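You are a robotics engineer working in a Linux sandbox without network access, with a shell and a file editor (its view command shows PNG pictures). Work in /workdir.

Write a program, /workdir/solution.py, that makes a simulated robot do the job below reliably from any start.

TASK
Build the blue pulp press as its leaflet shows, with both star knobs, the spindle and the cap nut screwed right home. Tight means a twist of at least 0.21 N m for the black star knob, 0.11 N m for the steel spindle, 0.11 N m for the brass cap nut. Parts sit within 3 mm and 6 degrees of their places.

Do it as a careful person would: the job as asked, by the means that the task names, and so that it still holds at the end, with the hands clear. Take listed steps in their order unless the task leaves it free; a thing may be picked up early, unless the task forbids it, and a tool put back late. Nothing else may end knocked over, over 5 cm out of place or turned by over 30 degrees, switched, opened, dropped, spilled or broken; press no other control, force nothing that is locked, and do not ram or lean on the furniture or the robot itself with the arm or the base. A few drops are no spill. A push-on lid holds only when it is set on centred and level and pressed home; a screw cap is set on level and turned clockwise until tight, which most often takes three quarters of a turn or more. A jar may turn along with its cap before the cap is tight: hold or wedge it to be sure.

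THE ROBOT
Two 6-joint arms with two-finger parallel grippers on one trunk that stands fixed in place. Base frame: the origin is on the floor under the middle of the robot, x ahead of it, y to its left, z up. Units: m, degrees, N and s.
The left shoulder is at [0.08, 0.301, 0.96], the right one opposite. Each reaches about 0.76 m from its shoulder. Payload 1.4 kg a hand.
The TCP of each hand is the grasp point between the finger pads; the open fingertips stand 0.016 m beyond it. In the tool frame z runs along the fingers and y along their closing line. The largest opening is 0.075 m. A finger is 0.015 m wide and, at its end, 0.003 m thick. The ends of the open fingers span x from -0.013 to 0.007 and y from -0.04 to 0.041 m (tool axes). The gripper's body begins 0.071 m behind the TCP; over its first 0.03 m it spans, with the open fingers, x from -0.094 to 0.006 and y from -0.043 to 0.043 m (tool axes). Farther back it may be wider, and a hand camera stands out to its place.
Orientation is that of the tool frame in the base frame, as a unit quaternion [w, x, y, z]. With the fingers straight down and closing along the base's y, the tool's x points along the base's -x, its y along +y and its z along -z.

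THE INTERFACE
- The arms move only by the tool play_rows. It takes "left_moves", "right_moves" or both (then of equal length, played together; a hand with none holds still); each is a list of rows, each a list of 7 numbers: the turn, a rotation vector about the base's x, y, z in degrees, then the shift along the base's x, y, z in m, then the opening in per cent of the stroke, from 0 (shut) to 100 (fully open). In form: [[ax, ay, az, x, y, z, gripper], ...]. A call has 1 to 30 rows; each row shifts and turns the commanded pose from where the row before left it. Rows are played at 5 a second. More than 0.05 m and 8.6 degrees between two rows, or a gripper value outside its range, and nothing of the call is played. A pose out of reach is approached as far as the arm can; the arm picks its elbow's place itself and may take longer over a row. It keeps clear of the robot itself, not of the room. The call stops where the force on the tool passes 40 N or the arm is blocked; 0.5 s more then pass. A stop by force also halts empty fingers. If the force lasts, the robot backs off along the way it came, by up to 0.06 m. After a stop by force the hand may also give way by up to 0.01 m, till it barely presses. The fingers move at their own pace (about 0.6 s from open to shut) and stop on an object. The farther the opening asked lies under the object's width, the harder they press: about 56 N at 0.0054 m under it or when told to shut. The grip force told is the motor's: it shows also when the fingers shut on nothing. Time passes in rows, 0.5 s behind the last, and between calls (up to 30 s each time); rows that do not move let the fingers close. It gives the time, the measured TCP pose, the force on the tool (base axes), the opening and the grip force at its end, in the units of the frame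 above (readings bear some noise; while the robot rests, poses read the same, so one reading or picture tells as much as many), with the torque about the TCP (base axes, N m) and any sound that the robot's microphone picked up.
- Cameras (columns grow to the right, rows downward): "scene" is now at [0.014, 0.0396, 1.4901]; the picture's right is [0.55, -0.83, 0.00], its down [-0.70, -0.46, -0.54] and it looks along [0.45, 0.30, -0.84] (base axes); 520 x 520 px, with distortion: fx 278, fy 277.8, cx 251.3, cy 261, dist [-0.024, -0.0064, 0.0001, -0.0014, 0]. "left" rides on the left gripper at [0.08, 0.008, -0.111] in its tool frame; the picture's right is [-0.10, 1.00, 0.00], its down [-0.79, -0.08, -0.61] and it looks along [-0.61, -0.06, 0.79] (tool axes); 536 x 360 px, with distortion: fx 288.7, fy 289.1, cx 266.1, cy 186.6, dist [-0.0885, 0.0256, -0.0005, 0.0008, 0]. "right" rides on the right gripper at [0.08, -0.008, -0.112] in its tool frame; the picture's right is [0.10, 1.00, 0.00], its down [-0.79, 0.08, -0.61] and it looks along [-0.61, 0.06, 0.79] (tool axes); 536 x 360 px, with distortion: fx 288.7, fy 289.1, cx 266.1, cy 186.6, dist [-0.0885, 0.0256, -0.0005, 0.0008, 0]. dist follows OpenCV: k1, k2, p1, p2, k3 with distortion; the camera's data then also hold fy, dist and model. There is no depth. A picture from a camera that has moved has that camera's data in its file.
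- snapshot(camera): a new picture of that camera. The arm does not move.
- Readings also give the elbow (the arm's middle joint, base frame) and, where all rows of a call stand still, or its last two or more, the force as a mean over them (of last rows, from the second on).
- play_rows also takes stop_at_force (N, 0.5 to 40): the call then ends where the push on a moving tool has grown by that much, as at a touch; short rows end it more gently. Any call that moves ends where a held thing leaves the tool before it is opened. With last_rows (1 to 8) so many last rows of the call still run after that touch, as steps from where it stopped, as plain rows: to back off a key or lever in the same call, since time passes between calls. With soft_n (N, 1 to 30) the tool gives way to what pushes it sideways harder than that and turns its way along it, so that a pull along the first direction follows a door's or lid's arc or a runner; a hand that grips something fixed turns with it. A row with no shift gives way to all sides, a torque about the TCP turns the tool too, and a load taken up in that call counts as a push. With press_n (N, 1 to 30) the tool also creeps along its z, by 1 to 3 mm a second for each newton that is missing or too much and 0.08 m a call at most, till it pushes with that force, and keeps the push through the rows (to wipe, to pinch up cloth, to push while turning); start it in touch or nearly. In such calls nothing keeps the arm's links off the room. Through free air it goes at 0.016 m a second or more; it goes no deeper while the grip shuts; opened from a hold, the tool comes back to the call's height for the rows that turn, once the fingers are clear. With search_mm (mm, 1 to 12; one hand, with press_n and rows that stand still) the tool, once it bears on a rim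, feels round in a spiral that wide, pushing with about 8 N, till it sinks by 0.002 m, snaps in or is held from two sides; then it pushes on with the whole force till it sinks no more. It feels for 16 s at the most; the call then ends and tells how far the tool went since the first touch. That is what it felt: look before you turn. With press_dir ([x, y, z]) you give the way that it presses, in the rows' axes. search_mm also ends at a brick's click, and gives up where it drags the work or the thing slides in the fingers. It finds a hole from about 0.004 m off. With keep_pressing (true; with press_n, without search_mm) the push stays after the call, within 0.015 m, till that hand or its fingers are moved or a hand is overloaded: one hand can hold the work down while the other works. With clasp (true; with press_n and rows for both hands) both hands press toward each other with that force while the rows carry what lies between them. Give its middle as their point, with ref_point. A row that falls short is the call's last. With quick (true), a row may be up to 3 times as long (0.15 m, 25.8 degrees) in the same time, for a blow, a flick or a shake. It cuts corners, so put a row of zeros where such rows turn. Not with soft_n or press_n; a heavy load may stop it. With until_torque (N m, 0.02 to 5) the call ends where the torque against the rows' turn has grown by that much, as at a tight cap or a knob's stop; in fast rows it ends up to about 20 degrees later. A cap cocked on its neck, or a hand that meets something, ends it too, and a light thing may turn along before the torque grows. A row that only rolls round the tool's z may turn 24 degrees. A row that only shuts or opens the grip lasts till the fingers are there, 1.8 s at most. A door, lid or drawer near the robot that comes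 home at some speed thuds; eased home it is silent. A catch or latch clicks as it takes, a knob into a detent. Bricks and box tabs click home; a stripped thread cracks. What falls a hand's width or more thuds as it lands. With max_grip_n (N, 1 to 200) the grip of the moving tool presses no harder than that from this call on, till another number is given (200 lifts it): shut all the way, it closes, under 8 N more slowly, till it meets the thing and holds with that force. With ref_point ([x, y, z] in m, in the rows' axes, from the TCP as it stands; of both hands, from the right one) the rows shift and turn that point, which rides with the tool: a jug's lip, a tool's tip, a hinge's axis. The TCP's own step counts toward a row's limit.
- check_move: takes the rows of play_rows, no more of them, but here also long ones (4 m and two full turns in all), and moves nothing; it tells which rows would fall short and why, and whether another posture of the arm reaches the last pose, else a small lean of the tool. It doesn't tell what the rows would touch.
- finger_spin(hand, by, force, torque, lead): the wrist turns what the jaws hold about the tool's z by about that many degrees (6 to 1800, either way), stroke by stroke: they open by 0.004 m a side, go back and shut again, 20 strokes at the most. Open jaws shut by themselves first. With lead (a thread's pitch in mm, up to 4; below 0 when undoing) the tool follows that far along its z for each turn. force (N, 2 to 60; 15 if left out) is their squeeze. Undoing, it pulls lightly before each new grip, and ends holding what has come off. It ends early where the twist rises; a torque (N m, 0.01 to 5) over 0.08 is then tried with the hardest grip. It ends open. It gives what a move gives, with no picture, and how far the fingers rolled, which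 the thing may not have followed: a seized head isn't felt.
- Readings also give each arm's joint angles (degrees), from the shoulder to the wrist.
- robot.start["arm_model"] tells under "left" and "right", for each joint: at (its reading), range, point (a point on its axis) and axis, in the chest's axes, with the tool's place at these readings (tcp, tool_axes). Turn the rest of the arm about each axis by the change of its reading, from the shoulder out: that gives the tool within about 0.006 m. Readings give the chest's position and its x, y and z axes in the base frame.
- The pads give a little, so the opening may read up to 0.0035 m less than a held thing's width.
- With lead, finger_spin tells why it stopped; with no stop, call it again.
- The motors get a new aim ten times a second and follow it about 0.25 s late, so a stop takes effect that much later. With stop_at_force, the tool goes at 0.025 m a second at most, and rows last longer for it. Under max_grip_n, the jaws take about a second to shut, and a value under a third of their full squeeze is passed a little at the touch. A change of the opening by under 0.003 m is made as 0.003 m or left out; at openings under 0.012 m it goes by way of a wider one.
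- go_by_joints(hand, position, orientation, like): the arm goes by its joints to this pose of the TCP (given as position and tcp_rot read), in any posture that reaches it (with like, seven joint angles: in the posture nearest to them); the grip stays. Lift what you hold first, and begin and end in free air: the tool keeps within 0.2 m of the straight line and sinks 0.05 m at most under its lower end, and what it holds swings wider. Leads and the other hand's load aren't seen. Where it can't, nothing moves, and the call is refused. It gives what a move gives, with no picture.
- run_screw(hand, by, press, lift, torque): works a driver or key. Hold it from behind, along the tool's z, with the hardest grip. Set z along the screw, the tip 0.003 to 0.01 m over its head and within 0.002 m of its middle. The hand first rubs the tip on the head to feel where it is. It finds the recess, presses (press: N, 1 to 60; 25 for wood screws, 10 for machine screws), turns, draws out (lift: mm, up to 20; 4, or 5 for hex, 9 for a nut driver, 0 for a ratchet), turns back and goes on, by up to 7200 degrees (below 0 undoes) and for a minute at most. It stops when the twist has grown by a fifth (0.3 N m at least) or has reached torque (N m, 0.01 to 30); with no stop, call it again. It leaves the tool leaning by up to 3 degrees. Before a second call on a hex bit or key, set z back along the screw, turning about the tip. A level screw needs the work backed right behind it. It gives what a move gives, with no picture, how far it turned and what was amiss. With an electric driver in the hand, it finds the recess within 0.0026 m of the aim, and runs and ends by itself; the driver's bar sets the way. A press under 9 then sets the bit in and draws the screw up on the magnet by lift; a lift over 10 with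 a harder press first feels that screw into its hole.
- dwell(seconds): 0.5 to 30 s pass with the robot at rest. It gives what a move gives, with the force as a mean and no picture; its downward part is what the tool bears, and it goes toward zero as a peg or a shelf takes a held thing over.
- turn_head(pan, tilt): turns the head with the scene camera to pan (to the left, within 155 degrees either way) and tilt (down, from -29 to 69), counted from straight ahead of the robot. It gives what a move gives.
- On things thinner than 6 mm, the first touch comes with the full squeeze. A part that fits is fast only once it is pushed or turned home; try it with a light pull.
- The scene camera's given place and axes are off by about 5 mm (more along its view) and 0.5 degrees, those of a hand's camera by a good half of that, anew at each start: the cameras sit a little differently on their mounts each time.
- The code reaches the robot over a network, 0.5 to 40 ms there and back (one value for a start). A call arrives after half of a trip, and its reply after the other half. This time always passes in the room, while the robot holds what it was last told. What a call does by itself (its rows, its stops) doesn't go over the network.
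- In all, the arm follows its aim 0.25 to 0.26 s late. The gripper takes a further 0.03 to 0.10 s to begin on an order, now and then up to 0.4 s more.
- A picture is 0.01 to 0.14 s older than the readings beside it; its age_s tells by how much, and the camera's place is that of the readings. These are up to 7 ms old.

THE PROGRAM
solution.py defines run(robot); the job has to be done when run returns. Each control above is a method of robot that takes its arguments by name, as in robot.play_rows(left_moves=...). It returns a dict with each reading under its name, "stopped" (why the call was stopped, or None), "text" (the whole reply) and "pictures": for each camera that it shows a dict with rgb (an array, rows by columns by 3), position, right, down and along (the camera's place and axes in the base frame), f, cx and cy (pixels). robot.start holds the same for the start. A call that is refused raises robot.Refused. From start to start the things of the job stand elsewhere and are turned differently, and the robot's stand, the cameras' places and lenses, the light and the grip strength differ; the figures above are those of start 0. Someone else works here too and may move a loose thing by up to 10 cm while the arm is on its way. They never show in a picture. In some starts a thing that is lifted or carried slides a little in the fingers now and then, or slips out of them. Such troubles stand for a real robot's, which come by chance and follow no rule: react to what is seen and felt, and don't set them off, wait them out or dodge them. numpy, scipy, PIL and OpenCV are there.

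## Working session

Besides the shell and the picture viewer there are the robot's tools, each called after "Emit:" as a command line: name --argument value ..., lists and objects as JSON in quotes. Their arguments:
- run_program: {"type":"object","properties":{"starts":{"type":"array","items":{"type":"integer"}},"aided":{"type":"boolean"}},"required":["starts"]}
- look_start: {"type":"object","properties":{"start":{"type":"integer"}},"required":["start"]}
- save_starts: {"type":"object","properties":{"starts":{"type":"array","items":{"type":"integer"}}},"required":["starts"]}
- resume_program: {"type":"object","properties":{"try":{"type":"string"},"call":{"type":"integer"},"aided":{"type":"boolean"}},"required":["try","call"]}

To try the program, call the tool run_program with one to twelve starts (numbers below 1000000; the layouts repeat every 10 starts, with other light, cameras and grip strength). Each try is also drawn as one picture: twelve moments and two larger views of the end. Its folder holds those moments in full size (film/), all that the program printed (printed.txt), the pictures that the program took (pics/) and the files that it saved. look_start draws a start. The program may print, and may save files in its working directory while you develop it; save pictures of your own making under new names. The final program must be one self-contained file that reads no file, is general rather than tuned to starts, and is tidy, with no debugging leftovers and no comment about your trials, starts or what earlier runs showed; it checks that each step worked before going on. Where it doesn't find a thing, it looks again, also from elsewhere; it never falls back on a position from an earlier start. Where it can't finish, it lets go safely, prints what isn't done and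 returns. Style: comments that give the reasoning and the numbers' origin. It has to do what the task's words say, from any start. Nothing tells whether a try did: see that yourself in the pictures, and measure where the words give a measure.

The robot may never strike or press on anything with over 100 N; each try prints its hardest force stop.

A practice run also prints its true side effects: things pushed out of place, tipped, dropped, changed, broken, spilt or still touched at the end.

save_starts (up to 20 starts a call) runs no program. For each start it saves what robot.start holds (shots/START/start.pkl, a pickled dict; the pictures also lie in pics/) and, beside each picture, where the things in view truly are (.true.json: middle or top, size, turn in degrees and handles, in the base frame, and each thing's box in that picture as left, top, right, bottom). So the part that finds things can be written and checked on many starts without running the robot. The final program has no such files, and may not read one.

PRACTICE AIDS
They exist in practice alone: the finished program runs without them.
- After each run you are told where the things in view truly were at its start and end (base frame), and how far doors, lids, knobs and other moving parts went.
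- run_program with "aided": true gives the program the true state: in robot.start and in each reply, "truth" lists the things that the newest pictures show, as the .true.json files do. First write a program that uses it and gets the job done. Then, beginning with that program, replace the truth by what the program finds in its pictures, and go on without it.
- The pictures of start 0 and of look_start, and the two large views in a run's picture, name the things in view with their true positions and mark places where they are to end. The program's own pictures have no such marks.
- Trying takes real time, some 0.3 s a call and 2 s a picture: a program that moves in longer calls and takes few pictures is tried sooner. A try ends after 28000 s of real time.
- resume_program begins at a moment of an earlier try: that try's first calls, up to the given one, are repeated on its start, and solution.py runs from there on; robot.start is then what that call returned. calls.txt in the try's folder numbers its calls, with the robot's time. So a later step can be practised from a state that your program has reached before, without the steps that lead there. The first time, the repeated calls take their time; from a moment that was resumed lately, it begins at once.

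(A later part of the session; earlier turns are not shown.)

```bash
cd /workdir && cat src/00*.py src/10_shapes.py src/20_parts.py src/30_kinematics.py
```

```text
"""Builds the blue pulp press in the order of its leaflet.

Lengths are in m and angles in degrees, but shapes are drawn up in mm. A pose is a
4 x 4 matrix; most functions also take whole stacks of them.
"""
import collections
import contextlib
import copy
import functools
import itertools
from typing import NamedTuple

import cv2
import numpy as np
from scipy.optimize import least_squares
from scipy.sparse.csgraph import dijkstra
from scipy.spatial import ConvexHull, cKDTree
from scipy.spatial.distance import cdist
from scipy.spatial.transform import Rotation

MM = 0.001


# ---------------------------------------------------------------------------- poses

def shift(x=0.0, y=0.0, z=0.0):
    x, y, z = np.broadcast_arrays(x, y, z)
    T = np.tile(np.eye(4), x.shape + (1, 1))
    T[..., :3, 3] = np.stack([x, y, z], -1)
    return T


def turn(axis, degrees):
    a = np.radians(degrees)
    i, j = {"x": (1, 2), "y": (2, 0), "z": (0, 1)}[axis]
    T = np.tile(np.eye(4), np.shape(a) + (1, 1))
    T[..., i, i] = T[..., j, j] = np.cos(a)
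    T[..., j, i], T[..., i, j] = np.sin(a), -np.sin(a)
    return T


def pose(R, p):
    T = shift(*np.moveaxis(np.asarray(p, float), -1, 0))
    T[..., :3, :3] = R
    return T


def inverse(T):
    R = np.swapaxes(T[..., :3, :3], -1, -2)
    return pose(R, -(R @ T[..., :3, 3:])[..., 0])


def squared(T):
    """T with its axes at right angles again; rounding errors would grow with each update."""
    U, _, V = np.linalg.svd(T[:3, :3])
    return pose(U @ V, T[:3, 3])


def carried(T, points):
    """Points of the frame T, in the frame that T is given in."""
    moved = np.asarray(points) @ np.swapaxes(T[..., :3, :3], -1, -2)
    return moved + (T[..., :3, 3] if np.ndim(points) == 1 else T[..., None, :3, 3])


def nudged(T, twist):
    """T turned about its own origin (twist[:3]) and shifted (twist[3:]), in outer axes."""
    R = Rotation.from_rotvec(twist[..., :3], degrees=True).as_matrix()
    return pose(R @ T[..., :3, :3], T[..., :3, 3] + twist[..., 3:])


def gap(A, B):
    """The twist that takes pose A to pose B."""
    R = B[..., :3, :3] @ np.swapaxes(A[..., :3, :3], -1, -2)
    return np.concatenate([Rotation.from_matrix(R).as_rotvec(degrees=True),
                           B[..., :3, 3] - A[..., :3, 3]], -1)


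def norm(v):
    return np.sqrt(np.sum(np.square(v), -1))


def unit(v):
    return v / (norm(v)[..., None] + 1e-12)


def bearing(v):
    return np.degrees(np.arctan2(v[..., 1], v[..., 0]))


def wrapped(angle, period=360):
    return (angle + period / 2) % period - period / 2


def lean(T):
    """Angle between a pose's z and the vertical."""
    return np.degrees(np.arccos(np.clip(T[..., 2, 2], -1, 1)))


def grid(*axes):
    return [a.ravel() for a in np.meshgrid(*axes, indexing="ij")]


class Frame:
    """A pose that may ride on another: a part on the press or in a hand, a hand's camera."""

    def __init__(self, local, parent=None):
        self.local, self.parent = local, parent

    @property
    def T(self):
        return self.local if self.parent is None else self.parent.T @ self.local

    @T.setter
    def T(self, T):
        self.local = squared(T if self.parent is None else inverse(self.parent.T) @ T)

    def attach(self, parent):
        T, self.parent = self.T, parent
        self.T = T

    def chain(self):
        return [self] + (self.parent.chain() if self.parent else [])


# --------------------------------------------------------------------------- solids
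# One description of each thing serves for its edges in a picture, for what it hides
# and for the room that the arms have to leave it.

EDGE_STEP = 2 * MM      # about 3 px in a hand's close view: samples are near independent


def steps(length, least=2):
    """Evenly spread fractions along an edge."""
    n = max(least, int(length / EDGE_STEP))
    return (np.arange(n)[:, None] + 0.5) / n


class Tube:
    """A cylinder or cone about z. `seen` lists the edges worth matching: the rims at its
    bottom and top, the bore's rims over and under, and the sides."""

    def __init__(self, z0, z1, r, bore=0, top=None, at=np.eye(4), seen="btous"):
        self.z0, self.z1, self.r0, self.bore = z0 * MM, z1 * MM, r * MM, bore * MM
        self.r1 = self.r0 if top is None else top * MM
        self.at, self.seen = at, seen

    def radius(self, z):
        return self.r0 + (self.r1 - self.r0) * (z - self.z0) / (self.z1 - self.z0)

    @staticmethod
    def ring(r, z):
        a = 2 * np.pi * steps(2 * np.pi * r, 12)
        c, s = np.cos(a), np.sin(a)
        return np.c_[r * c, r * s, z + 0 * a], np.c_[-s, c, 0 * a]

    def rims(self):
        for key, r, z in (("b", self.r0, self.z0), ("t", self.r1, self.z1),
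                          ("o", self.bore, self.z1), ("u", self.bore, self.z0)):
            if key in self.seen and r > 0:
                yield self.ring(r, z)

    def skin(self):
        heights = np.linspace(self.z0, self.z1, 2 + int((self.z1 - self.z0) / (15 * MM)))
        return np.concatenate([self.ring(self.radius(z), z)[0][::4] for z in heights])

    def sides(self, eye):
        r, d = self.radius(eye[2]), norm(eye[:2])
        if "s" in self.seen and abs(r) < d:
            for a in np.arctan2(eye[1], eye[0]) + np.array([-1, 1]) * np.arccos(r / d):
                u = np.array([np.cos(a), np.sin(a)])
                yield segment(np.r_[self.r0 * u, self.z0], np.r_[self.r1 * u, self.z1])

    def blocks(self, P, D, slack):
        """Whether the segments from P to P + D run through it, deeper than `slack`."""
        dz = np.where(np.abs(D[:, 2]) < 1e-9, 1e-9, D[:, 2])
        ends = (np.array([[self.z0 + slack], [self.z1 - slack]]) - P[:, 2]) / dz
        t0, t1 = np.maximum(ends.min(0), 0), np.minimum(ends.max(0), 1)
        p, d = P[:, :2], D[:, :2]
        nearest = np.clip(-(p * d).sum(1) / ((d * d).sum(1) + 1e-15), t0, t1)
        t = np.stack([t0, nearest, t1])
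        r = norm(p + d * t[..., None])
        inside = (r < self.radius(P[:, 2] + t * dz) - slack).any(0)
        return (t1 > t0) & inside & (r.max(0) > (self.bore + slack if self.bore else -1))

    def distance(self, P):
        r, z = norm(P[:, :2]), P[:, 2]
        aside = r - self.radius(np.clip(z, self.z0, self.z1))
        return outside(np.maximum(aside, self.bore - r) if self.bore else aside,
                       np.maximum(z - self.z1, self.z0 - z))


class Hull:
    """The convex body round some points, with no edges to match."""

    def __init__(self, corners, at=np.eye(4)):
        self.corners, self.at = np.array(corners) * MM, at
        self.planes = np.unique(ConvexHull(self.corners).equations.round(9), axis=0)

    def rims(self):
        return ()

    def sides(self, eye):
        return ()

    def skin(self):
        return self.corners

    def blocks(self, P, D, slack):
        rate = D @ self.planes[:, :3].T
        rate[np.abs(rate) < 1e-9] = 1e-9
        t = -(P @ self.planes[:, :3].T + self.planes[:, 3] + slack) / rate
        return np.where(rate < 0, t, 0).max(1) < np.where(rate > 0, t, 1).min(1).clip(None, 1)

    def distance(self, P):
        return (P @ self.planes[:, :3].T + self.planes[:, 3]).max(1)


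class Prism(Hull):
    """A convex outline drawn up along z."""

    def __init__(self, z0, z1, outline, at=np.eye(4), seen="bts"):
        super().__init__([(x, y, z) for z in (z0, z1) for x, y in outline], at)
        self.loops, self.seen = self.corners.reshape(2, -1, 3), seen

    def rims(self):
        for key, loop in zip("bt", self.loops):
            if key in self.seen:
                sides = np.roll(loop, -1, 0) - loop
                run = np.r_[0, np.cumsum(norm(sides))]
                along = steps(run[-1])[:, 0] * run[-1]
                i = np.searchsorted(run, along) - 1
                yield loop[i] + unit(sides[i]) * (along - run[i])[:, None], unit(sides[i])

    def sides(self, eye):
        if "s" in self.seen:
            low, high = self.loops
            a = wrapped(bearing(low - eye) - bearing(low.mean(0) - eye))
            for i in (a.argmin(), a.argmax()):
                yield segment(low[i], high[i])

    def skin(self):
        return np.concatenate([self.corners] + [P[::5] for P, _ in self.rims()])


class Outline(Hull):
    """A line of edges that hides nothing."""

    def __init__(self, corners, at=np.eye(4)):
        self.corners, self.at = np.array(corners) * MM, at

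    def rims(self):
        return [segment(a, b) for a, b in zip(self.corners, self.corners[1:])]

    def blocks(self, P, D, slack):
        return np.zeros(len(P), bool)

    def distance(self, P):
        return np.ones(len(P))


def segment(a, b):
    t = steps(norm(b - a))
    return a + t * (b - a), np.tile(unit(b - a), (len(t), 1))


def outside(a, b):
    """Distance from a body, given the distances across it and along it."""
    return np.where((a > 0) & (b > 0), np.hypot(a, b), np.maximum(a, b))


def rounded(centres, r):
    """Outline round circles of radius r whose centres are listed anticlockwise."""
    c = np.array(centres, float)
    facing = bearing(np.roll(c, -1, 0) - c) - 90
    points = []
    for centre, start, end in zip(c, np.roll(facing, 1), facing):
        a = np.radians(start + np.linspace(0, (end - start) % 360, 5))
        points += list(centre + r * np.c_[np.cos(a), np.sin(a)])
    return points


def box(x0, x1, y0, y1, r=0):
    corners = [(x1 - r, y0 + r), (x1 - r, y1 - r), (x0 + r, y1 - r), (x0 + r, y0 + r)]
    return rounded(corners, r) if r else corners


def at(x=0, y=0, z=0):
    return shift(x * MM, y * MM, z * MM)


class Shape:
    """Solids that make up one rigid thing."""

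    def __init__(self, *solids):
        self.solids = [(s, inverse(s.at)) for s in solids]
        self.skin = np.concatenate([carried(s.at, s.skin()) for s in solids])
        self.centre = (self.skin.min(0) + self.skin.max(0)) / 2
        self.radius = norm(self.skin - self.centre).max()
        self.rims = [(np.zeros((0, 3)),) * 2]
        for s in solids:
            middle = s.skin().mean(0)[2]
            for P, tangent in s.rims():
                # Where a rim only runs through a neighbouring solid there is no edge.
                probe = carried(s.at, P + [0, 0, MM] * np.sign(middle - P[:, 2:]))
                open_ = np.ones(len(P), bool)
                for other, back in self.solids:
                    if other is not s:
                        open_ &= other.distance(carried(back, probe)) > -0.1 * MM
                self.rims.append((carried(s.at, P[open_]), tangent[open_] @ s.at[:3, :3].T))

    def edges(self, eye):
        """Points on its edges as seen from `eye`, and the edges' directions there."""
        found = self.rims + [(carried(s.at, P), tangent @ s.at[:3, :3].T)
                             for s, back in self.solids for P, tangent in s.sides(carried(back, eye))]
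        return [np.concatenate(a) for a in zip(*found)]

    def hides(self, P, eye):
        hidden = np.zeros(len(P), bool)
        near = np.flatnonzero(passing(P, eye, self.centre[None])[:, 0] < self.radius + MM)
        for s, back in self.solids if len(near) else ():
            Q = carried(back, P[near])
            hidden[near] |= s.blocks(Q, carried(back, eye) - Q, 0.3 * MM)
        return hidden

    def distance(self, P):
        return np.min([s.distance(carried(back, P)) for s, back in self.solids], 0)


def passing(P, eye, centres):
    """How near the lines of sight from `eye` to the points P pass the centres."""
    D, C = P - eye, centres - eye
    along, length = D @ C.T, (D * D).sum(1)[:, None] + 1e-12
    t = np.clip(along / length, 0, 1)
    return np.sqrt(np.maximum((C * C).sum(1) - 2 * t * along + t * t * length, 0))


class Thing(Frame):
    def __init__(self, name, shape, T, parent=None):
        super().__init__(T, parent)
        self.name, self.shape = name, shape

    def hides(self, P, eye):
        back = inverse(self.T)
        return self.shape.hides(carried(back, P), carried(back, eye))


# ------------------------------------------------------------------------ the press
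# Sizes in mm, measured in close pictures of the parts. Each part's origin is the middle
# of its underside as it sits in the press. The base's x runs through both rods and its
# tongue points along -y.

RODS = (-75, 75)
ROD_TOP = 176
CUP_RING = -82.4

SHAPES = {
    "base": Shape(
        Prism(0, 11.5, box(-97.7, 97.7, -53.7, 53.7, 18), seen="bt"),
        Prism(0, 11.5, box(-30.8, 30.8, -112.7, 0, 18), seen="bt"),
        Tube(11.5, 16.8, 24.5, 22.4, at=at(y=CUP_RING), seen="o"),
        Tube(11.5, 46, 39.2, top=30.3, seen="bs"),
        Tube(46, 52.5, 48.4, seen=""),
        Tube(46, 61, 51.7, 48.2, seen="btos"),
        *[Tube(11.5, 62, 15.4, top=11.9, at=at(x)) for x in RODS],
        *[Tube(62, ROD_TOP, 4, at=at(x), seen="ts") for x in RODS]),
    "cup": Shape(Tube(1.4, 32.4, 20, 19.9, top=23, seen="btos"), Tube(0, 2, 19, seen="")),
    "dish": Shape(
        Tube(0, 21.6, 46, 43, seen="btos"), Tube(0, 4, 43, seen="t"), Tube(4, 13, 3, seen="s"),
        Tube(45, 74.8, 6.8, 3.2, at=at(z=7.7) @ turn("x", 90), seen="tos"),
        *[Prism(4, 12, box(35, 43, -4, 4), at=turn("z", a), seen="")
          for a in (45, 135, 225, 315)]),
    "disc": Shape(Tube(0, 14, 29, 4.1)),
    "basket": Shape(Tube(0, 60, 34, 31)),
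    "ram": Shape(Tube(0, 8, 30), Tube(8, 60, 10.6)),
    "pillar": Shape(Tube(0, 80, 10, 5.3)),
    "yoke": Shape(
        Prism(0, 18, box(-66, -10, -10, 10), seen="bt"),
        Prism(0, 18, box(10, 66, -10, 10), seen="bt"),
        Tube(0, 18, 17.9, 8, seen="bts"), Tube(18, 22, 13, 9, seen="btos"),
        *[Tube(0, 18, 14.9, 4.5, at=at(x)) for x in RODS]),
    "knob": Shape(
        Prism(7, 21, rounded([(10.8 * np.sin(a), -10.8 * np.cos(a))
                              for a in np.radians(range(0, 360, 72))], 5.7)),
        Tube(0, 7, 9, seen="bs"), Tube(20.5, 21, 4, seen="t")),
    "spindle": Shape(
        Tube(0, 2, 4.8, top=6.4, seen="b"), Tube(2, 36.2, 6.5, seen="s"), Tube(36.2, 51.6, 14.2),
        Tube(51.6, 74.4, 4.9, seen="ts"), Tube(74.4, 86, 2.8, seen="ts")),
    "wheel": Shape(Tube(0.5, 7.5, 40, 31), Tube(0, 23.7, 13.1, 5.4, seen="tos")),
    "nut": Shape(Tube(0, 12, 12.5), Tube(12, 15.8, 11.1, top=9, seen="s"),
                 Tube(15.8, 19.6, 9, top=3, seen="s")),
    "holder": Shape(
        Prism(0, 7.5, box(-26, 26, -75, 75, 6), seen="bt"),
        Tube(7.5, 47, 14, 8, at=at(y=52), seen="btos"),
        *[Tube(7.5, 30, 3.5, at=at(y=y), seen="") for y in (-4, -54)]),
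    "leaflet": Shape(
        Prism(-8, 0, box(-213, 213, -5, 320), at=at(z=6) @ turn("x", 56), seen=""),
        Outline([(-213, 100, 0), (-213, 0, 0), (213, 0, 0), (213, 100, 0)],
                at=at(z=6) @ turn("x", 52))),
}


class Part(NamedTuple):
    """How a part is held and where it goes; lengths in mm."""
    pinch: float        # height at which the fingers take it
    width: float        # its width there
    squeeze: float      # N
    weight: float       # N, from its size and material
    host: str           # the part that guides it to its place
    seats: list         # that place, in the host's frame
    entry: float        # height over the seat at which the host begins to guide it
    play: float         # how far off centre it still goes in
    turns: int = 0      # how many turned positions look and fit alike; 0 for a round part
    thread: float = 0   # height over the seat at which it stops sliding and must be turned
    pitch: float = 0
    tight: float = 0    # N m, as the task asks


# In the order of the leaflet.
PARTS = {
    "cup": Part(24, 45, 12, 0.2, "base", [at(y=CUP_RING, z=11.5)], 5.3, 2),
    "dish": Part(16, 6, 40, 0.8, "base", [at(z=52.5)], 8.5, 2, turns=1),
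    "disc": Part(12.5, 58, 25, 0.3, "dish", [at(z=4)], 9, 1),
    "basket": Part(48, 68, 25, 0.8, "dish", [at(z=4)], 14, 1),
    "ram": Part(54, 21, 30, 0.3, "basket", [at(z=14)], 46, 1),
    "pillar": Part(60, 20, 30, 0.5, "base", [at(x, z=62) for x in RODS], ROD_TOP - 62, 1.3),
    "yoke": Part(15, 36, 40, 0.8, "base", [at(z=142)], ROD_TOP - 142, 0.8, turns=2),
    "knob": Part(15.5, 32, 20, 0.2, "base", [at(x, z=160) for x in RODS], ROD_TOP - 160, 1,
                 thread=7.5, pitch=1.25, tight=0.21),
    "spindle": Part(46, 29, 30, 0.8, "yoke", [at(z=-10.2)], 32.2, 1, thread=11.4, pitch=2, tight=0.11),
    "wheel": Part(21, 26, 30, 0.4, "spindle", [at(z=52)], 34, 1),
    "nut": Part(14, 25, 20, 0.3, "spindle", [at(z=76)], 10, 1, thread=6, pitch=1, tight=0.11),
}


# ----------------------------------------------------------------------- the arms' build
# From robot.start["arm_model"]. Of the seven joints that are read, the third never moves;
# the other six are: swing, shoulder, elbow, and the wrist's pitch, yaw and roll.
# `side` is 1 for the left arm and -1 for the right, its mirror image.

SIDES = {"left": 1, "right": -1}
LOWEST = np.array([-148, -88, 2, -88, 2, -118.0])
HIGHEST = np.array([173, 118, 175, 88, 178, 118.0])
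UPPER_ARM, FOREARM, WRIST = 0.264, np.hypot(0.245, 0.06), 0.074
CROOK = np.degrees(np.arctan2(0.06, 0.245))     # the elbow's reading with the arm straight
TOOL = shift(0.044, 0, 0.1663)                  # the TCP, from where yaw and roll axes meet
STIFFNESS = np.radians([80, 80, 80, 10, 10, 10])    # N m a degree, from force against lag
DOWN = turn("y", 180)                           # fingers down, camera towards -x
WIDEST = 0.075


def shoulder(side):
    return np.array([0.06, 0.3 * side, 0.96])


def links(side, q):
    """The frames that follow the six joints. Each link lies along its frame's z."""
    q = np.moveaxis(q, -1, 0)
    swing = shift(*shoulder(side)) @ turn("z", -side * q[0])
    upper = swing @ shift(0.02) @ turn("y", q[1])
    fore = upper @ shift(z=UPPER_ARM) @ turn("y", q[2] - CROOK)
    pitch = fore @ shift(z=FOREARM) @ turn("y", q[3] + CROOK)
    yaw = pitch @ shift(z=WRIST) @ turn("x", -side * (q[4] - 90))
    return swing, upper, fore, pitch, yaw, yaw @ turn("z", -side * q[5])


def tool_pose(side, q):
    return links(side, q)[5] @ TOOL


def jacobian(side, q, point=None):
    """The tool's twist (at `point`, else at the TCP) for one degree of each joint."""
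    frames = links(side, q)
    point = (frames[5] @ TOOL)[:3, 3] if point is None else point
    columns = []
    for T, axis, sign in zip(frames, (2, 1, 1, 1, 0, 2), (-side, 1, 1, 1, -side, -side)):
        w = sign * T[:3, axis]
        columns.append(np.r_[w, np.radians(np.cross(w, point - T[:3, 3]))])
    return np.array(columns).T


def joints_for(side, T):
    """Joint angles for a tool pose, elbow up. Out of reach, the arm comes out straight."""
    x, z = T[..., :3, 0], T[..., :3, 2]
    wrist = (T @ inverse(TOOL))[..., :3, 3] - shoulder(side)
    swing = turn("z", bearing(wrist))
    out, across = swing[..., :3, 0], swing[..., :3, 1]
    pitch = np.arctan2((z * out).sum(-1), z[..., 2]) % (2 * np.pi)
    a = norm(wrist[..., :2]) - 0.02 - WRIST * np.sin(pitch)
    b = wrist[..., 2] - WRIST * np.cos(pitch)
    bend = np.arccos(np.clip((a * a + b * b - UPPER_ARM ** 2 - FOREARM ** 2)
                             / (2 * UPPER_ARM * FOREARM), -1, 1))
    lift = np.arctan2(a, b) - np.arctan2(FOREARM * np.sin(bend),
                                         UPPER_ARM + FOREARM * np.cos(bend))
    yaw = np.arccos(np.clip(-side * (z * across).sum(-1), -1, 1))
    x0 = (swing @ turn("y", np.degrees(pitch)))[..., :3, 0]
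    roll = -side * np.arctan2((np.cross(x0, x) * z).sum(-1), (x0 * x).sum(-1))
    lift, bend, pitch, yaw, roll = np.degrees([lift, bend, pitch, yaw, roll])
    return np.stack([-side * bearing(wrist), lift, bend + CROOK,
                     pitch - lift - bend - CROOK, yaw, roll], -1)


def attainable(q):
    """The nearest angles that the robot is sure to accept as an aim."""
    return np.clip(q, np.maximum(LOWEST + 0.5, [-180, -180, CROOK + 6, -180, -180, -180]),
                   HIGHEST - 0.5)


def leeway(q):
    """Degrees to the nearest joint limit. An elbow within 10 degrees of straight counts as
    one, for there the robot's own solution strays, and so does a wrist near gimbal lock."""
    low = np.maximum(LOWEST, [-180, -180, CROOK + 10, -180, 15, -180])
    high = np.minimum(HIGHEST, [180, 180, 180, 180, 165, 180])
    return np.minimum(q - low, high - q).min(-1)


# The hand in its tool frame, in mm, measured in pictures. A finger is a wedge; its sections
# are (z, back edge's x, thickness), and its front face lies at x = 7.
FINGER = [(16, -6, 3), (-12, -30, 7.5), (-54, -67, 25), (-70, -80, 25)]
# The left hand's finger outlines as its camera sees them, y counted from each pad's face.
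FINGER_OUTLINES = {
    -1: [(-38, -1.1, -22.4), (-5.6, 0.6, 13.9), (5.7, 0, 16.3), (7.1, -2.2, 15.7),
         (7.1, -7.1, -11.6), (6.9, -24.8, -53.4), (7, -24.7, -61)],
    1: [(-29.8, 1, -13.6), (-5.9, 0.2, 14.9), (5.5, 0.6, 17.1), (6.8, 2.9, 16.5),
        (7.2, 7.6, -11.7), (6.5, 24, -49.2), (4.7, 25.3, -66)]}


def hand_shape(opening):
    """Fingers and rail, for what they hide."""
    solids = [Prism(-90, -66, box(-94, 8, -50, 50), seen="")]
    for sign in (-1, 1):
        for pair in zip(FINGER, FINGER[1:]):
            solids.append(Hull([(x, sign * y, z) for z, back, thick in pair
                                for x in (back - 1, 8) for y in (0, thick + 1)],
                               shift(y=sign * opening / 2)))
    return Shape(*solids)


def finger_outlines(side, opening):
    return Shape(*[Outline(np.array(line) * [1, side, 1], shift(y=sign * side * opening / 2))
                   for sign, line in FINGER_OUTLINES.items()])


def finger_balls(opening):
    balls = []
    for z in (14, 7, -1, -11, -23, -37, -51, -63):
        back, thick = (np.interp(-z, [-f[0] for f in FINGER], [f[i] for f in FINGER])
                       for i in (1, 2))
        r = max(thick / 2, 2)
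        for x in np.linspace(back + r, 7 - r, 3 if z > 5 else 4):
            balls += [(x, sign * (opening / MM / 2 + r), z, r) for sign in (-1, 1)]
    return np.array(balls) * MM


def body_balls(side):
    """Balls (x, y, z, radius) that cover the arm short of its fingers, link by link."""
    hand = [(x, y, -80, 13) for x in (-4, -24, -44, -64, -84) for y in (-34, -12, 12, 34)]
    hand += [(-44, 0, -105, 30), (-44, 0, -135, 30), (-82, 0, -97, 16),
             (87, 8 * side, -120, 19), (62, 6 * side, -123, 8), (45, 4 * side, -124, 8),
             (28, 3 * side, -125, 8), (10, 0, -125, 10)]
    upper = [(0, 0, z, 48) for z in (150, 205, 264)]
    fore = [(-58 * (1 - z / 252), 0, z, r) for z, r in (
        (0, 42), (45, 42), (90, 42), (130, 42), (165, 42), (198, 48), (226, 51), (252, 51))]
    pitch = [(0, 0, 74, 39), (-55, 0, 74, 37), (-45, 0, 30, 30)]
    return [np.array(b) * MM for b in (upper, fore, pitch, hand)]


def arm_balls(side, q, extra=np.zeros((0, 4))):
    """The arm as balls in the base frame, with `extra` ones that ride on the tool."""
    frames = links(side, q)
    upper, fore, pitch, hand = body_balls(side)
    groups = [(frames[1], upper), (frames[2], fore), (frames[3], pitch),
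              (frames[5] @ TOOL, np.r_[hand, extra])]
    return (np.concatenate([carried(T, b[:, :3]) for T, b in groups], -2),
            np.concatenate([b[:, 3] for _, b in groups]))


# The robot's own trunk: the beam, the housings of both shoulders and the post of its head.
TRUNK = Thing("trunk", Shape(
    Prism(700, 905, box(-70, 155, -430, 430), seen=""),
    *[Tube(900, 1010, 55, at=at(60, y), seen="") for y in (-300, 300)],
    Tube(900, 1450, 45, at=at(-30), seen="")), np.eye(4))cat: 'src/00*.py': No such file or directory
```

```bash
cd /workdir && cat src/40_vision.py src/45_search.py
```

```text
# --------------------------------------------------------------------------- pictures

class View:
    """A picture, the frame of its camera, and the hands and arms that stood in its way."""

    def __init__(self, picture, camera, hands, balls):
        self.rgb, self.camera, self.hands, self.balls = picture["rgb"], camera, hands, balls
        self.focal = np.array([picture["f"], picture["fy"]])
        self.middle = np.array([picture["cx"], picture["cy"]])
        self.lens = picture["dist"]
        self.size = np.array(self.rgb.shape[1::-1])
        self.slope = slopes(self.rgb)

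    @property
    def eye(self):
        return self.camera.T[:3, 3]

    def project(self, P):
        """Pixels of points; those behind the camera or far aside land outside the picture."""
        C = carried(inverse(self.camera.T), P)
        xy = C[..., :2] / np.maximum(C[..., 2:], 1e-6)
        x, y, rr = xy[..., 0], xy[..., 1], np.square(xy).sum(-1)
        k1, k2, p1, p2, k3 = self.lens
        bent = (xy * (1 + rr * (k1 + rr * (k2 + rr * k3)))[..., None]
                + np.stack([2 * p1 * x * y + p2 * (rr + 2 * x * x),
                            2 * p2 * x * y + p1 * (rr + 2 * y * y)], -1))
        return np.where((rr < 2.2)[..., None], bent * self.focal + self.middle, -99.0)

    def inside(self, uv):
        return ((uv > 3) & (uv < self.size - 4)).all(-1)

    def shows(self, P, things):
        """Which of the points are in the picture with nothing in front of them."""
        shown = self.inside(self.project(P))
        shown[shown] = in_sight(P[shown], self.eye, self.hands + list(things), self.balls)
        return shown

    def edges(self, thing, things):
        """A thing's visible edge points, their pixels, the normals there, and how much each
        counts: samples that lie within 3 px of each other tell nothing new."""
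        T = thing.T
        P, tangent = thing.shape.edges(carried(inverse(T), self.eye))
        P, tangent = carried(T, P), tangent @ T[:3, :3].T
        shown = self.shows(P, things)
        P, tangent = P[shown], tangent[shown]
        uv = self.project(P)
        along = (self.project(P + 0.1 * EDGE_STEP * tangent) - uv) * 10
        return P, uv, unit(along)[:, ::-1] * [-1, 1], np.minimum(norm(along) / 3, 1)

    def contrast(self, uv, normal):
        """The colour's slope across and along the expected edges."""
        gx, gy = (sampled(g, uv) for g in self.slope)
        nx, ny = normal[..., :1], normal[..., 1:]
        return norm(gx * nx + gy * ny), norm(gx * ny - gy * nx)

    def match(self, uv, normal, reach):
        """Offset to the best edge within `reach` px along each normal, and its clearness."""
        offsets = np.arange(-reach, reach + 0.01, 0.5)
        a, b = self.contrast(uv[:, None] + offsets[:, None] * normal[:, None], normal[:, None])
        peak = np.zeros(a.shape, bool)
        peak[:, 1:-1] = (a[:, 1:-1] > a[:, :-2]) & (a[:, 1:-1] >= a[:, 2:])
        merit = (peak & (a > 1.5 * b)) * np.minimum(a, CLEAR_EDGE)
        merit = merit * np.exp(-2 * (offsets / reach) ** 2)
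        i, j = np.arange(len(uv)), merit.argmax(1).clip(1, len(offsets) - 2)
        before, top, after = a[i, j - 1], a[i, j], a[i, j + 1]
        summit = 0.25 * (before - after) / np.minimum(before - 2 * top + after, -1e-9)
        found = merit[i, j] > 0
        return (np.where(found, offsets[j] + summit, 0),
                found * np.clip((top - FAINT_EDGE) / (CLEAR_EDGE - FAINT_EDGE), 0, 1))


# Slopes as a share of the local brightness for each px: the cameras' grain stays under the
# first figure, and the outline of a white part on the white table reaches about half the second.
FAINT_EDGE, CLEAR_EDGE = 0.02, 0.09


def slopes(rgb):
    smooth = cv2.GaussianBlur(rgb.astype(np.float32), (0, 0), 0.7)
    level = cv2.GaussianBlur(smooth.mean(2), (0, 0), 3)[..., None] + 30
    return [cv2.Scharr(smooth, -1, *d) / (32 * level) for d in ((1, 0), (0, 1))]


def sampled(image, uv):
    """An image's values at a table of pixels."""
    return cv2.remap(image, uv.astype(np.float32), None, cv2.INTER_LINEAR)


def in_sight(P, eye, things, balls):
    clear = (passing(P, eye, balls[:, :3]) > balls[:, 3]).all(1)
    for thing in things:
        clear[clear] = ~thing.hides(P[clear], eye)
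    return clear


def spread(turns=(0, 0, 0), shifts=(0, 0, 0)):
    """How far a frame may be off: one column of twist for each unit of its prior."""
    return np.diag(np.r_[np.broadcast_to(turns, 3), np.broadcast_to(shifts, 3) * MM])


def fit(views, subjects, things, freedom, reaches=(8, 8, 5, 5, 3, 3, 2, 2)):
    """Moves the frames in `freedom` till the subjects' edges lie on those of the pictures.

    `things` may hide them. Returns the share of each subject's edges that was found, the
    length of edge in view (in samples), and each frame's remaining covariance.
    """
    ends = np.cumsum([A.shape[1] for A in freedom.values()])
    blocks = {frame: slice(end - A.shape[1], end)
              for (frame, A), end in zip(freedom.items(), ends)}
    state = np.zeros(ends[-1])
    for reach in reaches:
        rows, offsets, weights = [np.zeros((0, len(state)))], [[]], [[]]
        found, in_view = dict.fromkeys(subjects, 0), dict.fromkeys(subjects, 1e-9)
        for view, thing in itertools.product(views, subjects):
            P, uv, normal, share = view.edges(thing, things)
            if len(P) == 0:
                continue
            offset, clear = view.match(uv, normal, reach)
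            found[thing] += share @ ((np.abs(offset) < 1) * np.minimum(4 * clear, 1))
            in_view[thing] += share.sum()
            pull = np.stack([((view.project(P + 1e-5 * e) - uv) * normal).sum(1) / 1e-5
                             for e in np.eye(3)], 1)
            J = np.zeros((len(P), len(state)))
            for sign, chain in ((1, thing.chain()), (-1, view.camera.chain())):
                for frame in (f for f in chain if f in freedom):
                    lever = np.radians(np.cross(P - frame.T[:3, 3], pull))
                    J[:, blocks[frame]] += sign * np.c_[lever, pull] @ freedom[frame]
            rows.append(J), offsets.append(offset), weights.append(share * clear)
        J, offset, weight = map(np.concatenate, (rows, offsets, weights))
        step = np.zeros(len(state))
        for _ in range(4):
            w = weight / (1 + ((offset - J @ step) / (reach / 4)) ** 2)
            information = J.T @ (J * w[:, None]) + np.eye(len(state))
            step = np.linalg.solve(information, J.T @ (w * offset) - state)
        state += step
        changes = {f: inverse(f.T) @ nudged(f.T, A @ step[blocks[f]]) for f, A in freedom.items()}
        for frame, change in changes.items():
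            frame.local = squared(frame.local @ change)
    doubt = np.linalg.inv(information)
    return ({t: found[t] / in_view[t] for t in subjects}, in_view,
            {f: A @ doubt[blocks[f], blocks[f]] @ A.T for f, A in freedom.items()})


def hunt(views, subjects, things, frame, twists):
    """Gives `frame` the one of many small twists that lays most edges on the pictures'. The
    largest has to gain 8 clear samples, so that grain alone moves nothing."""
    motions = nudged(frame.T, twists) @ inverse(frame.T)
    size = norm(twists / np.diag(spread(1, 1))) ** 2
    merit = -4 * CLEAR_EDGE * size / size.max()
    for view in views:
        riding = frame in view.camera.chain()
        for thing in subjects:
            P, _, normal, share = view.edges(thing, things)
            every = max(1, len(P) // 120)
            if len(P):
                uv = view.project(carried(inverse(motions) if riding else motions, P[::every]))
                a, b = view.contrast(uv, normal[None, ::every])
                merit += every * np.clip(a - b, 0, CLEAR_EDGE / 2) @ share[::every]
    frame.T = nudged(frame.T, twists[merit.argmax()])


def twist_grid(*directions):
    """All sums of multiples: each direction is (twist, how many times either way)."""
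    counts = grid(*[np.arange(-n, n + 1) for _, n in directions])
    return sum(np.outer(c, twist) for c, (twist, _) in zip(counts, directions))


def turning(axis, degrees, about=np.zeros(3)):
    """A small turn as a twist; `about` is its centre, from the frame's origin."""
    return degrees * np.r_[axis, np.radians(np.cross(about, axis))]


def sliding(axis, mm):
    return np.r_[0, 0, 0, np.asarray(axis) * mm * MM]


# ------------------------------------------------------------ finding things on the table

# Ranges of brightness, warmth (log red over blue) and greenness, with the table as white.
MATERIALS = {
    "blue": ((0.15, 0.6), (-1.1, -0.4), (-0.05, 0.22)),
    "wood": ((0.4, 1.05), (0.35, 0.95), (-0.02, 0.14)),
    "brass": ((0.3, 1.3), (0.45, 2.5), (0.14, 0.8)),
    "red": ((0.15, 0.55), (0.6, 1.7), (-0.8, -0.22)),
    "black": ((-1, 0.35), (-0.25, 0.25), (-0.12, 0.18)),
    "steel": ((0.2, 2), (-0.25, 0.25), (-0.06, 0.22)),
    "white": ((0.55, 1.5), (-0.12, 0.12), (-0.06, 0.06)),
}
MADE_OF = dict(base="blue", yoke="blue", holder="wood", ram="wood", nut="brass", wheel="red",
               knob="black", cup="white", disc="white", dish="steel", basket="steel",
               pillar="steel", spindle="steel")


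def tints(view, centre):
    """A picture's brightness, warmth and greenness against the table round `centre`."""
    x, y = grid(*[np.linspace(-0.3, 0.3, 40)] * 2)
    P = centre + np.c_[x, y, 0 * x]
    smooth = cv2.GaussianBlur(view.rgb.astype(np.float32), (0, 0), 0.8)
    uv = view.project(P[view.shows(P, [])])
    seen = sampled(smooth, uv[None])[0] if len(uv) > 50 else smooth.reshape(-1, 3)
    seen = seen[np.argsort(seen.sum(1))]
    rgb = smooth / np.median(seen[int(0.55 * len(seen)):int(0.9 * len(seen))], 0)
    r, g, b = np.log(rgb + 0.02).transpose(2, 0, 1)
    return np.dstack([rgb.mean(2), r - b, g - (r + b) / 2])


def likeness(tint, material):
    """1 inside a material's ranges, fading to 0 just outside."""
    low, high = np.array(MATERIALS[material], np.float32).T
    return np.clip(1 - (np.maximum(low - tint, tint - high) / [0.08, 0.1, 0.04]).max(-1), 0, 1)


def innards(shape):
    """Points well inside a shape: from any side they show its colour."""
    low, high = shape.skin.min(0), shape.skin.max(0)
    P = np.random.default_rng(0).uniform(low, high, (4000, 3))
    depth = -shape.distance(P)
    return P[depth > min(0.5 * depth.max(), 3 * MM)][:40]


def unblocked(view, known, table):
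    """Where a picture shows neither the robot itself nor things that are known."""
    u, v = grid(*[np.arange(1.5, n, 4) for n in view.size])
    lens = np.c_[np.diag(view.focal), view.middle]
    xy = cv2.undistortPoints(np.c_[u, v][:, None], np.r_[lens, [[0, 0, 1]]], view.lens)[:, 0]
    rays = unit(np.c_[xy, np.ones(len(xy))]) @ view.camera.T[:3, :3].T
    far = (view.eye[2] - table) / np.maximum(-rays[:, 2:], 0.2)
    clear = in_sight(view.eye + rays * far, view.eye, view.hands + list(known), view.balls)
    clear = np.float32(clear.reshape(len(set(u)), -1).T)
    return cv2.resize(cv2.erode(clear, np.ones((3, 3)), borderValue=0), tuple(view.size))


class Chart:
    """Pictures laid on level planes over the table and averaged. An edge or a colour stays
    sharp only on the plane at its own height, so a shape can be slid over all of them."""

    CELL = 2 * MM

    def __init__(self, views, origin, size, known=()):
        self.views, self.origin = views, origin
        self.cells = (np.array(size) / (4 * self.CELL)).astype(int) * 4
        self.tints = [tints(v, origin[:3, 3]) for v in views]
        self.open = [unblocked(v, known, origin[2, 3]) for v in views]
        self.layers = {}

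    def place(self, i, j, z=0.0):
        """The pose of cell (i, j), which counts along the origin's x and y."""
        middle = (self.cells - 1) / 2
        return self.origin @ shift((i - middle[0]) * self.CELL, (j - middle[1]) * self.CELL, z)

    def laid(self, z):
        """For each picture, its pixels on the plane at height z and how much they count."""
        i, j = np.meshgrid(*[np.arange(1.5, n, 4) for n in self.cells], indexing="ij")
        P = self.place(i, j, z)[..., :3, 3]
        for view, clear in zip(self.views, self.open):
            uv = view.project(P).astype(np.float32)
            sight = view.eye - P
            detail = view.focal[0] * MM * np.sqrt(np.abs(sight[..., 2]) / norm(sight) ** 3)
            weight = cv2.erode(np.float32(sampled(clear, uv) * np.minimum(detail, 0.8)),
                               np.ones((3, 3)))
            yield [cv2.resize(a, tuple(self.cells[::-1])) for a in (uv, weight)]

    def layer(self, z, cue):
        """The mean over the pictures of a cue on the plane at z mm."""
        if (z, cue) not in self.layers:
            total, weights = 0, 0.05
            for view, tint, (uv, weight) in zip(self.views, self.tints, self.laid(z * MM)):
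                if cue == "edges":
                    # Complex numbers, their angle twice that of the edge's normal.
                    gy, gx = slopes(sampled(view.rgb, uv))
                    xx, yy, xy = (cv2.GaussianBlur((a * b).sum(2), (0, 0), 0.7)
                                  for a, b in ((gx, gx), (gy, gy), (gx, gy)))
                    value = (xx - yy + 2j * xy) / (xx + yy + (2 * FAINT_EDGE) ** 2)
                elif cue == "glints":
                    # Bare steel is full of small lights and darks; shadows are smooth.
                    busy = np.minimum(np.hypot(*map(norm, view.slope)) / CLEAR_EDGE, 1)
                    bare = cv2.erode(np.float32(likeness(tint, "steel")), np.ones((3, 3)))
                    value = sampled(cv2.GaussianBlur(busy * bare, (0, 0), 1), uv)
                elif cue == "vivid":
                    value = np.float32(norm(sampled(tint, uv)[..., 1:] - [0, 0.05]) > 0.4)
                else:
                    value = likeness(sampled(tint, uv), cue)
                total, weights = total + value * weight, weights + weight
            self.layers[z, cue] = np.complex64(total / weights)
        return self.layers[z, cue]

    def slide(self, cue, P, factors=1):
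        """For each cell, the mean of a cue at points P from it, each times its factor."""
        total, step = np.zeros(self.cells, np.complex64), 4 if cue == "edges" else 8
        for p, factor in zip(P, np.complex64(factors * np.ones(len(P)))):
            layer = self.layer(step * int(round(p[2] / MM / step)), cue)
            d = np.rint(p[:2] / self.CELL).astype(int).clip(-self.cells, self.cells)
            here, there = (tuple(map(slice, np.maximum(e, 0), self.cells + np.minimum(e, 0)))
                           for e in (-d, d))
            total[here] += layer[there] * factor
        return total.real / len(P)

    def candidates(self, name, rest, yaws, count):
        """The likeliest poses of a part that rests as in `rest`, turned by one of the yaws."""
        shape = SHAPES[name]
        above = carried(inverse(rest), carried(rest, shape.centre) + [0, 0, 1])
        P, tangent = shape.edges(above)
        keep = ~shape.hides(P, above) & (np.abs(tangent @ rest[2, :3]) < 0.4)
        every = 1 + keep.sum() // 100
        P, tangent, inner = P[keep][::every], tangent[keep][::every], innards(shape)
        a = np.linspace(0, 2 * np.pi, 30, endpoint=False)
        round_it = shape.centre + np.c_[0 * a, 30 * np.sin(a), 58 * np.cos(a)] * MM
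        merit = []
        for T in turn("z", np.array(yaws, float)) @ rest:
            if name == "spindle":
                # It mirrors the table and is too small to show an outline from afar.
                merit.append(self.slide("glints", carried(T, inner))
                             - self.slide("glints", carried(T, round_it)))
            else:
                factors = -np.exp(-2j * np.radians(bearing(tangent @ T[:3, :3].T)))
                hue = self.slide(MADE_OF[name], carried(T, inner[:12]))
                merit.append(self.slide("edges", carried(T, P), factors) * np.minimum(hue / 0.6, 1))
        best, yaw, found = np.max(merit, 0), np.array(yaws)[np.argmax(merit, 0)], []
        while len(found) < count and best.max() > 0.03:
            i, j = np.unravel_index(best.argmax(), best.shape)
            found.append(self.place(i, j) @ turn("z", yaw[i, j]) @ rest)
            cv2.circle(best, (int(j), int(i)), int(0.6 * shape.radius / self.CELL), 0, -1)
        return found

    def colour_share(self, thing, things):
        """How much of a thing has its material's colour, where it is in sight."""
        P, shares = carried(thing.T, innards(thing.shape)), [[0]]
        for view, tint in zip(self.views, self.tints):
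            uv = view.project(P[view.shows(P, things)])
            if len(uv):
                shares.append(likeness(sampled(tint, uv[None])[0], MADE_OF[thing.name]))
        return np.concatenate(shares).mean()


# The spindle mirrors the table, so that its outline alone is too faint to go by. These weights
# were fitted to pictures of it and of its look-alikes. Each row is for 100 samples of a region;
# the columns are for being in sight at all, vivid colour, fine detail, a tint unlike that of
# the surroundings, and slopes along and across the axis (for edges: their normal).
SPINDLE_WEIGHTS = np.float32([[-3.3, 0.0, 2.5, 3.1, 4.1, 0.0],      # thread
                              [-0.1, -1.8, 0.2, 2.8, 0.0, -1.3],    # collar
                              [-1.0, -1.5, 1.0, 3.3, 0.0, 2.2],     # shaft and tip
                              [-0.6, 1.5, 0.0, -0.4, -2.7, -0.4],   # the 6 mm round it
                              [-2.0, 1.1, 4.4, -2.4, 10.9, -1.6]])  # edges


def steel_cues(view, things, table):
    """Two images: the first four cues of SPINDLE_WEIGHTS, and the products of the slopes.
    Other colourless things and the leaflet are blanked out."""
    blur = lambda image, width: cv2.GaussianBlur(np.float32(image), (0, 0), width)
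    tint, level = tints(view, table), np.log(view.rgb.mean(2) + 20)
    grey = np.float32(likeness(tint, "steel"))
    bare = cv2.erode(grey, np.ones((3, 3)))
    detail = blur(np.square(blur(level, 0.8) - blur(level, 2)), 1)
    green = np.uint8(np.clip(128 + 400 * tint[..., 2], 0, 255))
    unlike = np.minimum(np.abs(np.float32(green) - cv2.medianBlur(green, 41)) / 24, 1)
    plain = [t for t in things if MADE_OF.get(t.name, "white") in ("white", "black", "steel")]
    clear, (gx, gy) = unblocked(view, plain, table[2]), view.slope
    return (np.dstack([clear, clear * (1 - grey), clear * bare * detail / (detail + 0.03 ** 2),
                       clear * bare * unlike]),
            np.dstack([clear * bare * blur((a * b).sum(2), 0.7)
                       for a, b in ((gx, gx), (gy, gy), (gx, gy))]))


def spindle_regions(T, eye):
    """Points 1.5 mm apart on a plane through the spindle that faces the eye, and which of
    its regions is seen at each."""
    middle, eye = SHAPES["spindle"].centre, carried(inverse(T), eye)
    aside = unit(np.cross([0, 0, 1], middle - eye))
    a, b = np.mgrid[-35:36, -14:15] * 1.5 * MM
    P = middle + np.outer(a, np.cross(unit(middle - eye), aside)) + np.outer(b, aside)
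    rays, region = 0.12 * unit(P - eye), np.full(len(P), -1)
    far_to_near = list(zip(SHAPES["spindle"].solids, (0, 0, 1, 2, 2)))[::1 if eye[2] > middle[2] else -1]
    for (solid, _), number in far_to_near:
        region[solid.blocks(P - rays / 2, rays, 0)] = number
    apart = cv2.distanceTransform(np.uint8(region < 0).reshape(a.shape), cv2.DIST_L2, 3).ravel()
    region[(apart > 0) & (apart < 4.5)] = 3
    return carried(T, P[region >= 0]), region[region >= 0]


def spindle_merits(view, cues, things, poses, moves):
    """A table of the evidence for the spindle at each pose, shifted by each of the moves.
    One close picture gives 6 to 18 where it is, and seldom over 4 by chance."""
    merits = np.zeros((len(poses), len(moves)))
    for merit, T in zip(merits, poses):
        spindle = Thing("spindle", SHAPES["spindle"], T)
        P, region = spindle_regions(T, view.eye)
        shown, middle = view.shows(P, things), carried(T, spindle.shape.centre)
        if shown.any() and view.inside(view.project(middle)):
            _, edges, normals, _ = view.edges(spindle, things + [spindle])
            axis = unit(view.project(middle + MM * T[:3, 2]) - view.project(middle))
            x, y = np.float32(np.r_[np.tile(axis, (shown.sum(), 1)), normals]).T
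            uv = (np.r_[view.project(P[shown]), edges]
                  + (view.project(middle + moves) - view.project(middle))[:, None])
            xx, yy, xy = sampled(cues[1], uv).transpose(2, 0, 1)
            along = np.maximum(xx * x * x + yy * y * y + 2 * xy * x * y, 0)
            slope = np.dstack([along, np.maximum(xx + yy - along, 0)])
            seen = np.dstack([sampled(cues[0], uv), slope / (slope + 0.06 ** 2)])
            weights = SPINDLE_WEIGHTS[np.r_[region[shown], np.full(len(edges), 4)]]
            merit += seen.reshape(len(moves), -1) @ weights.ravel() / 100
    return merits
```

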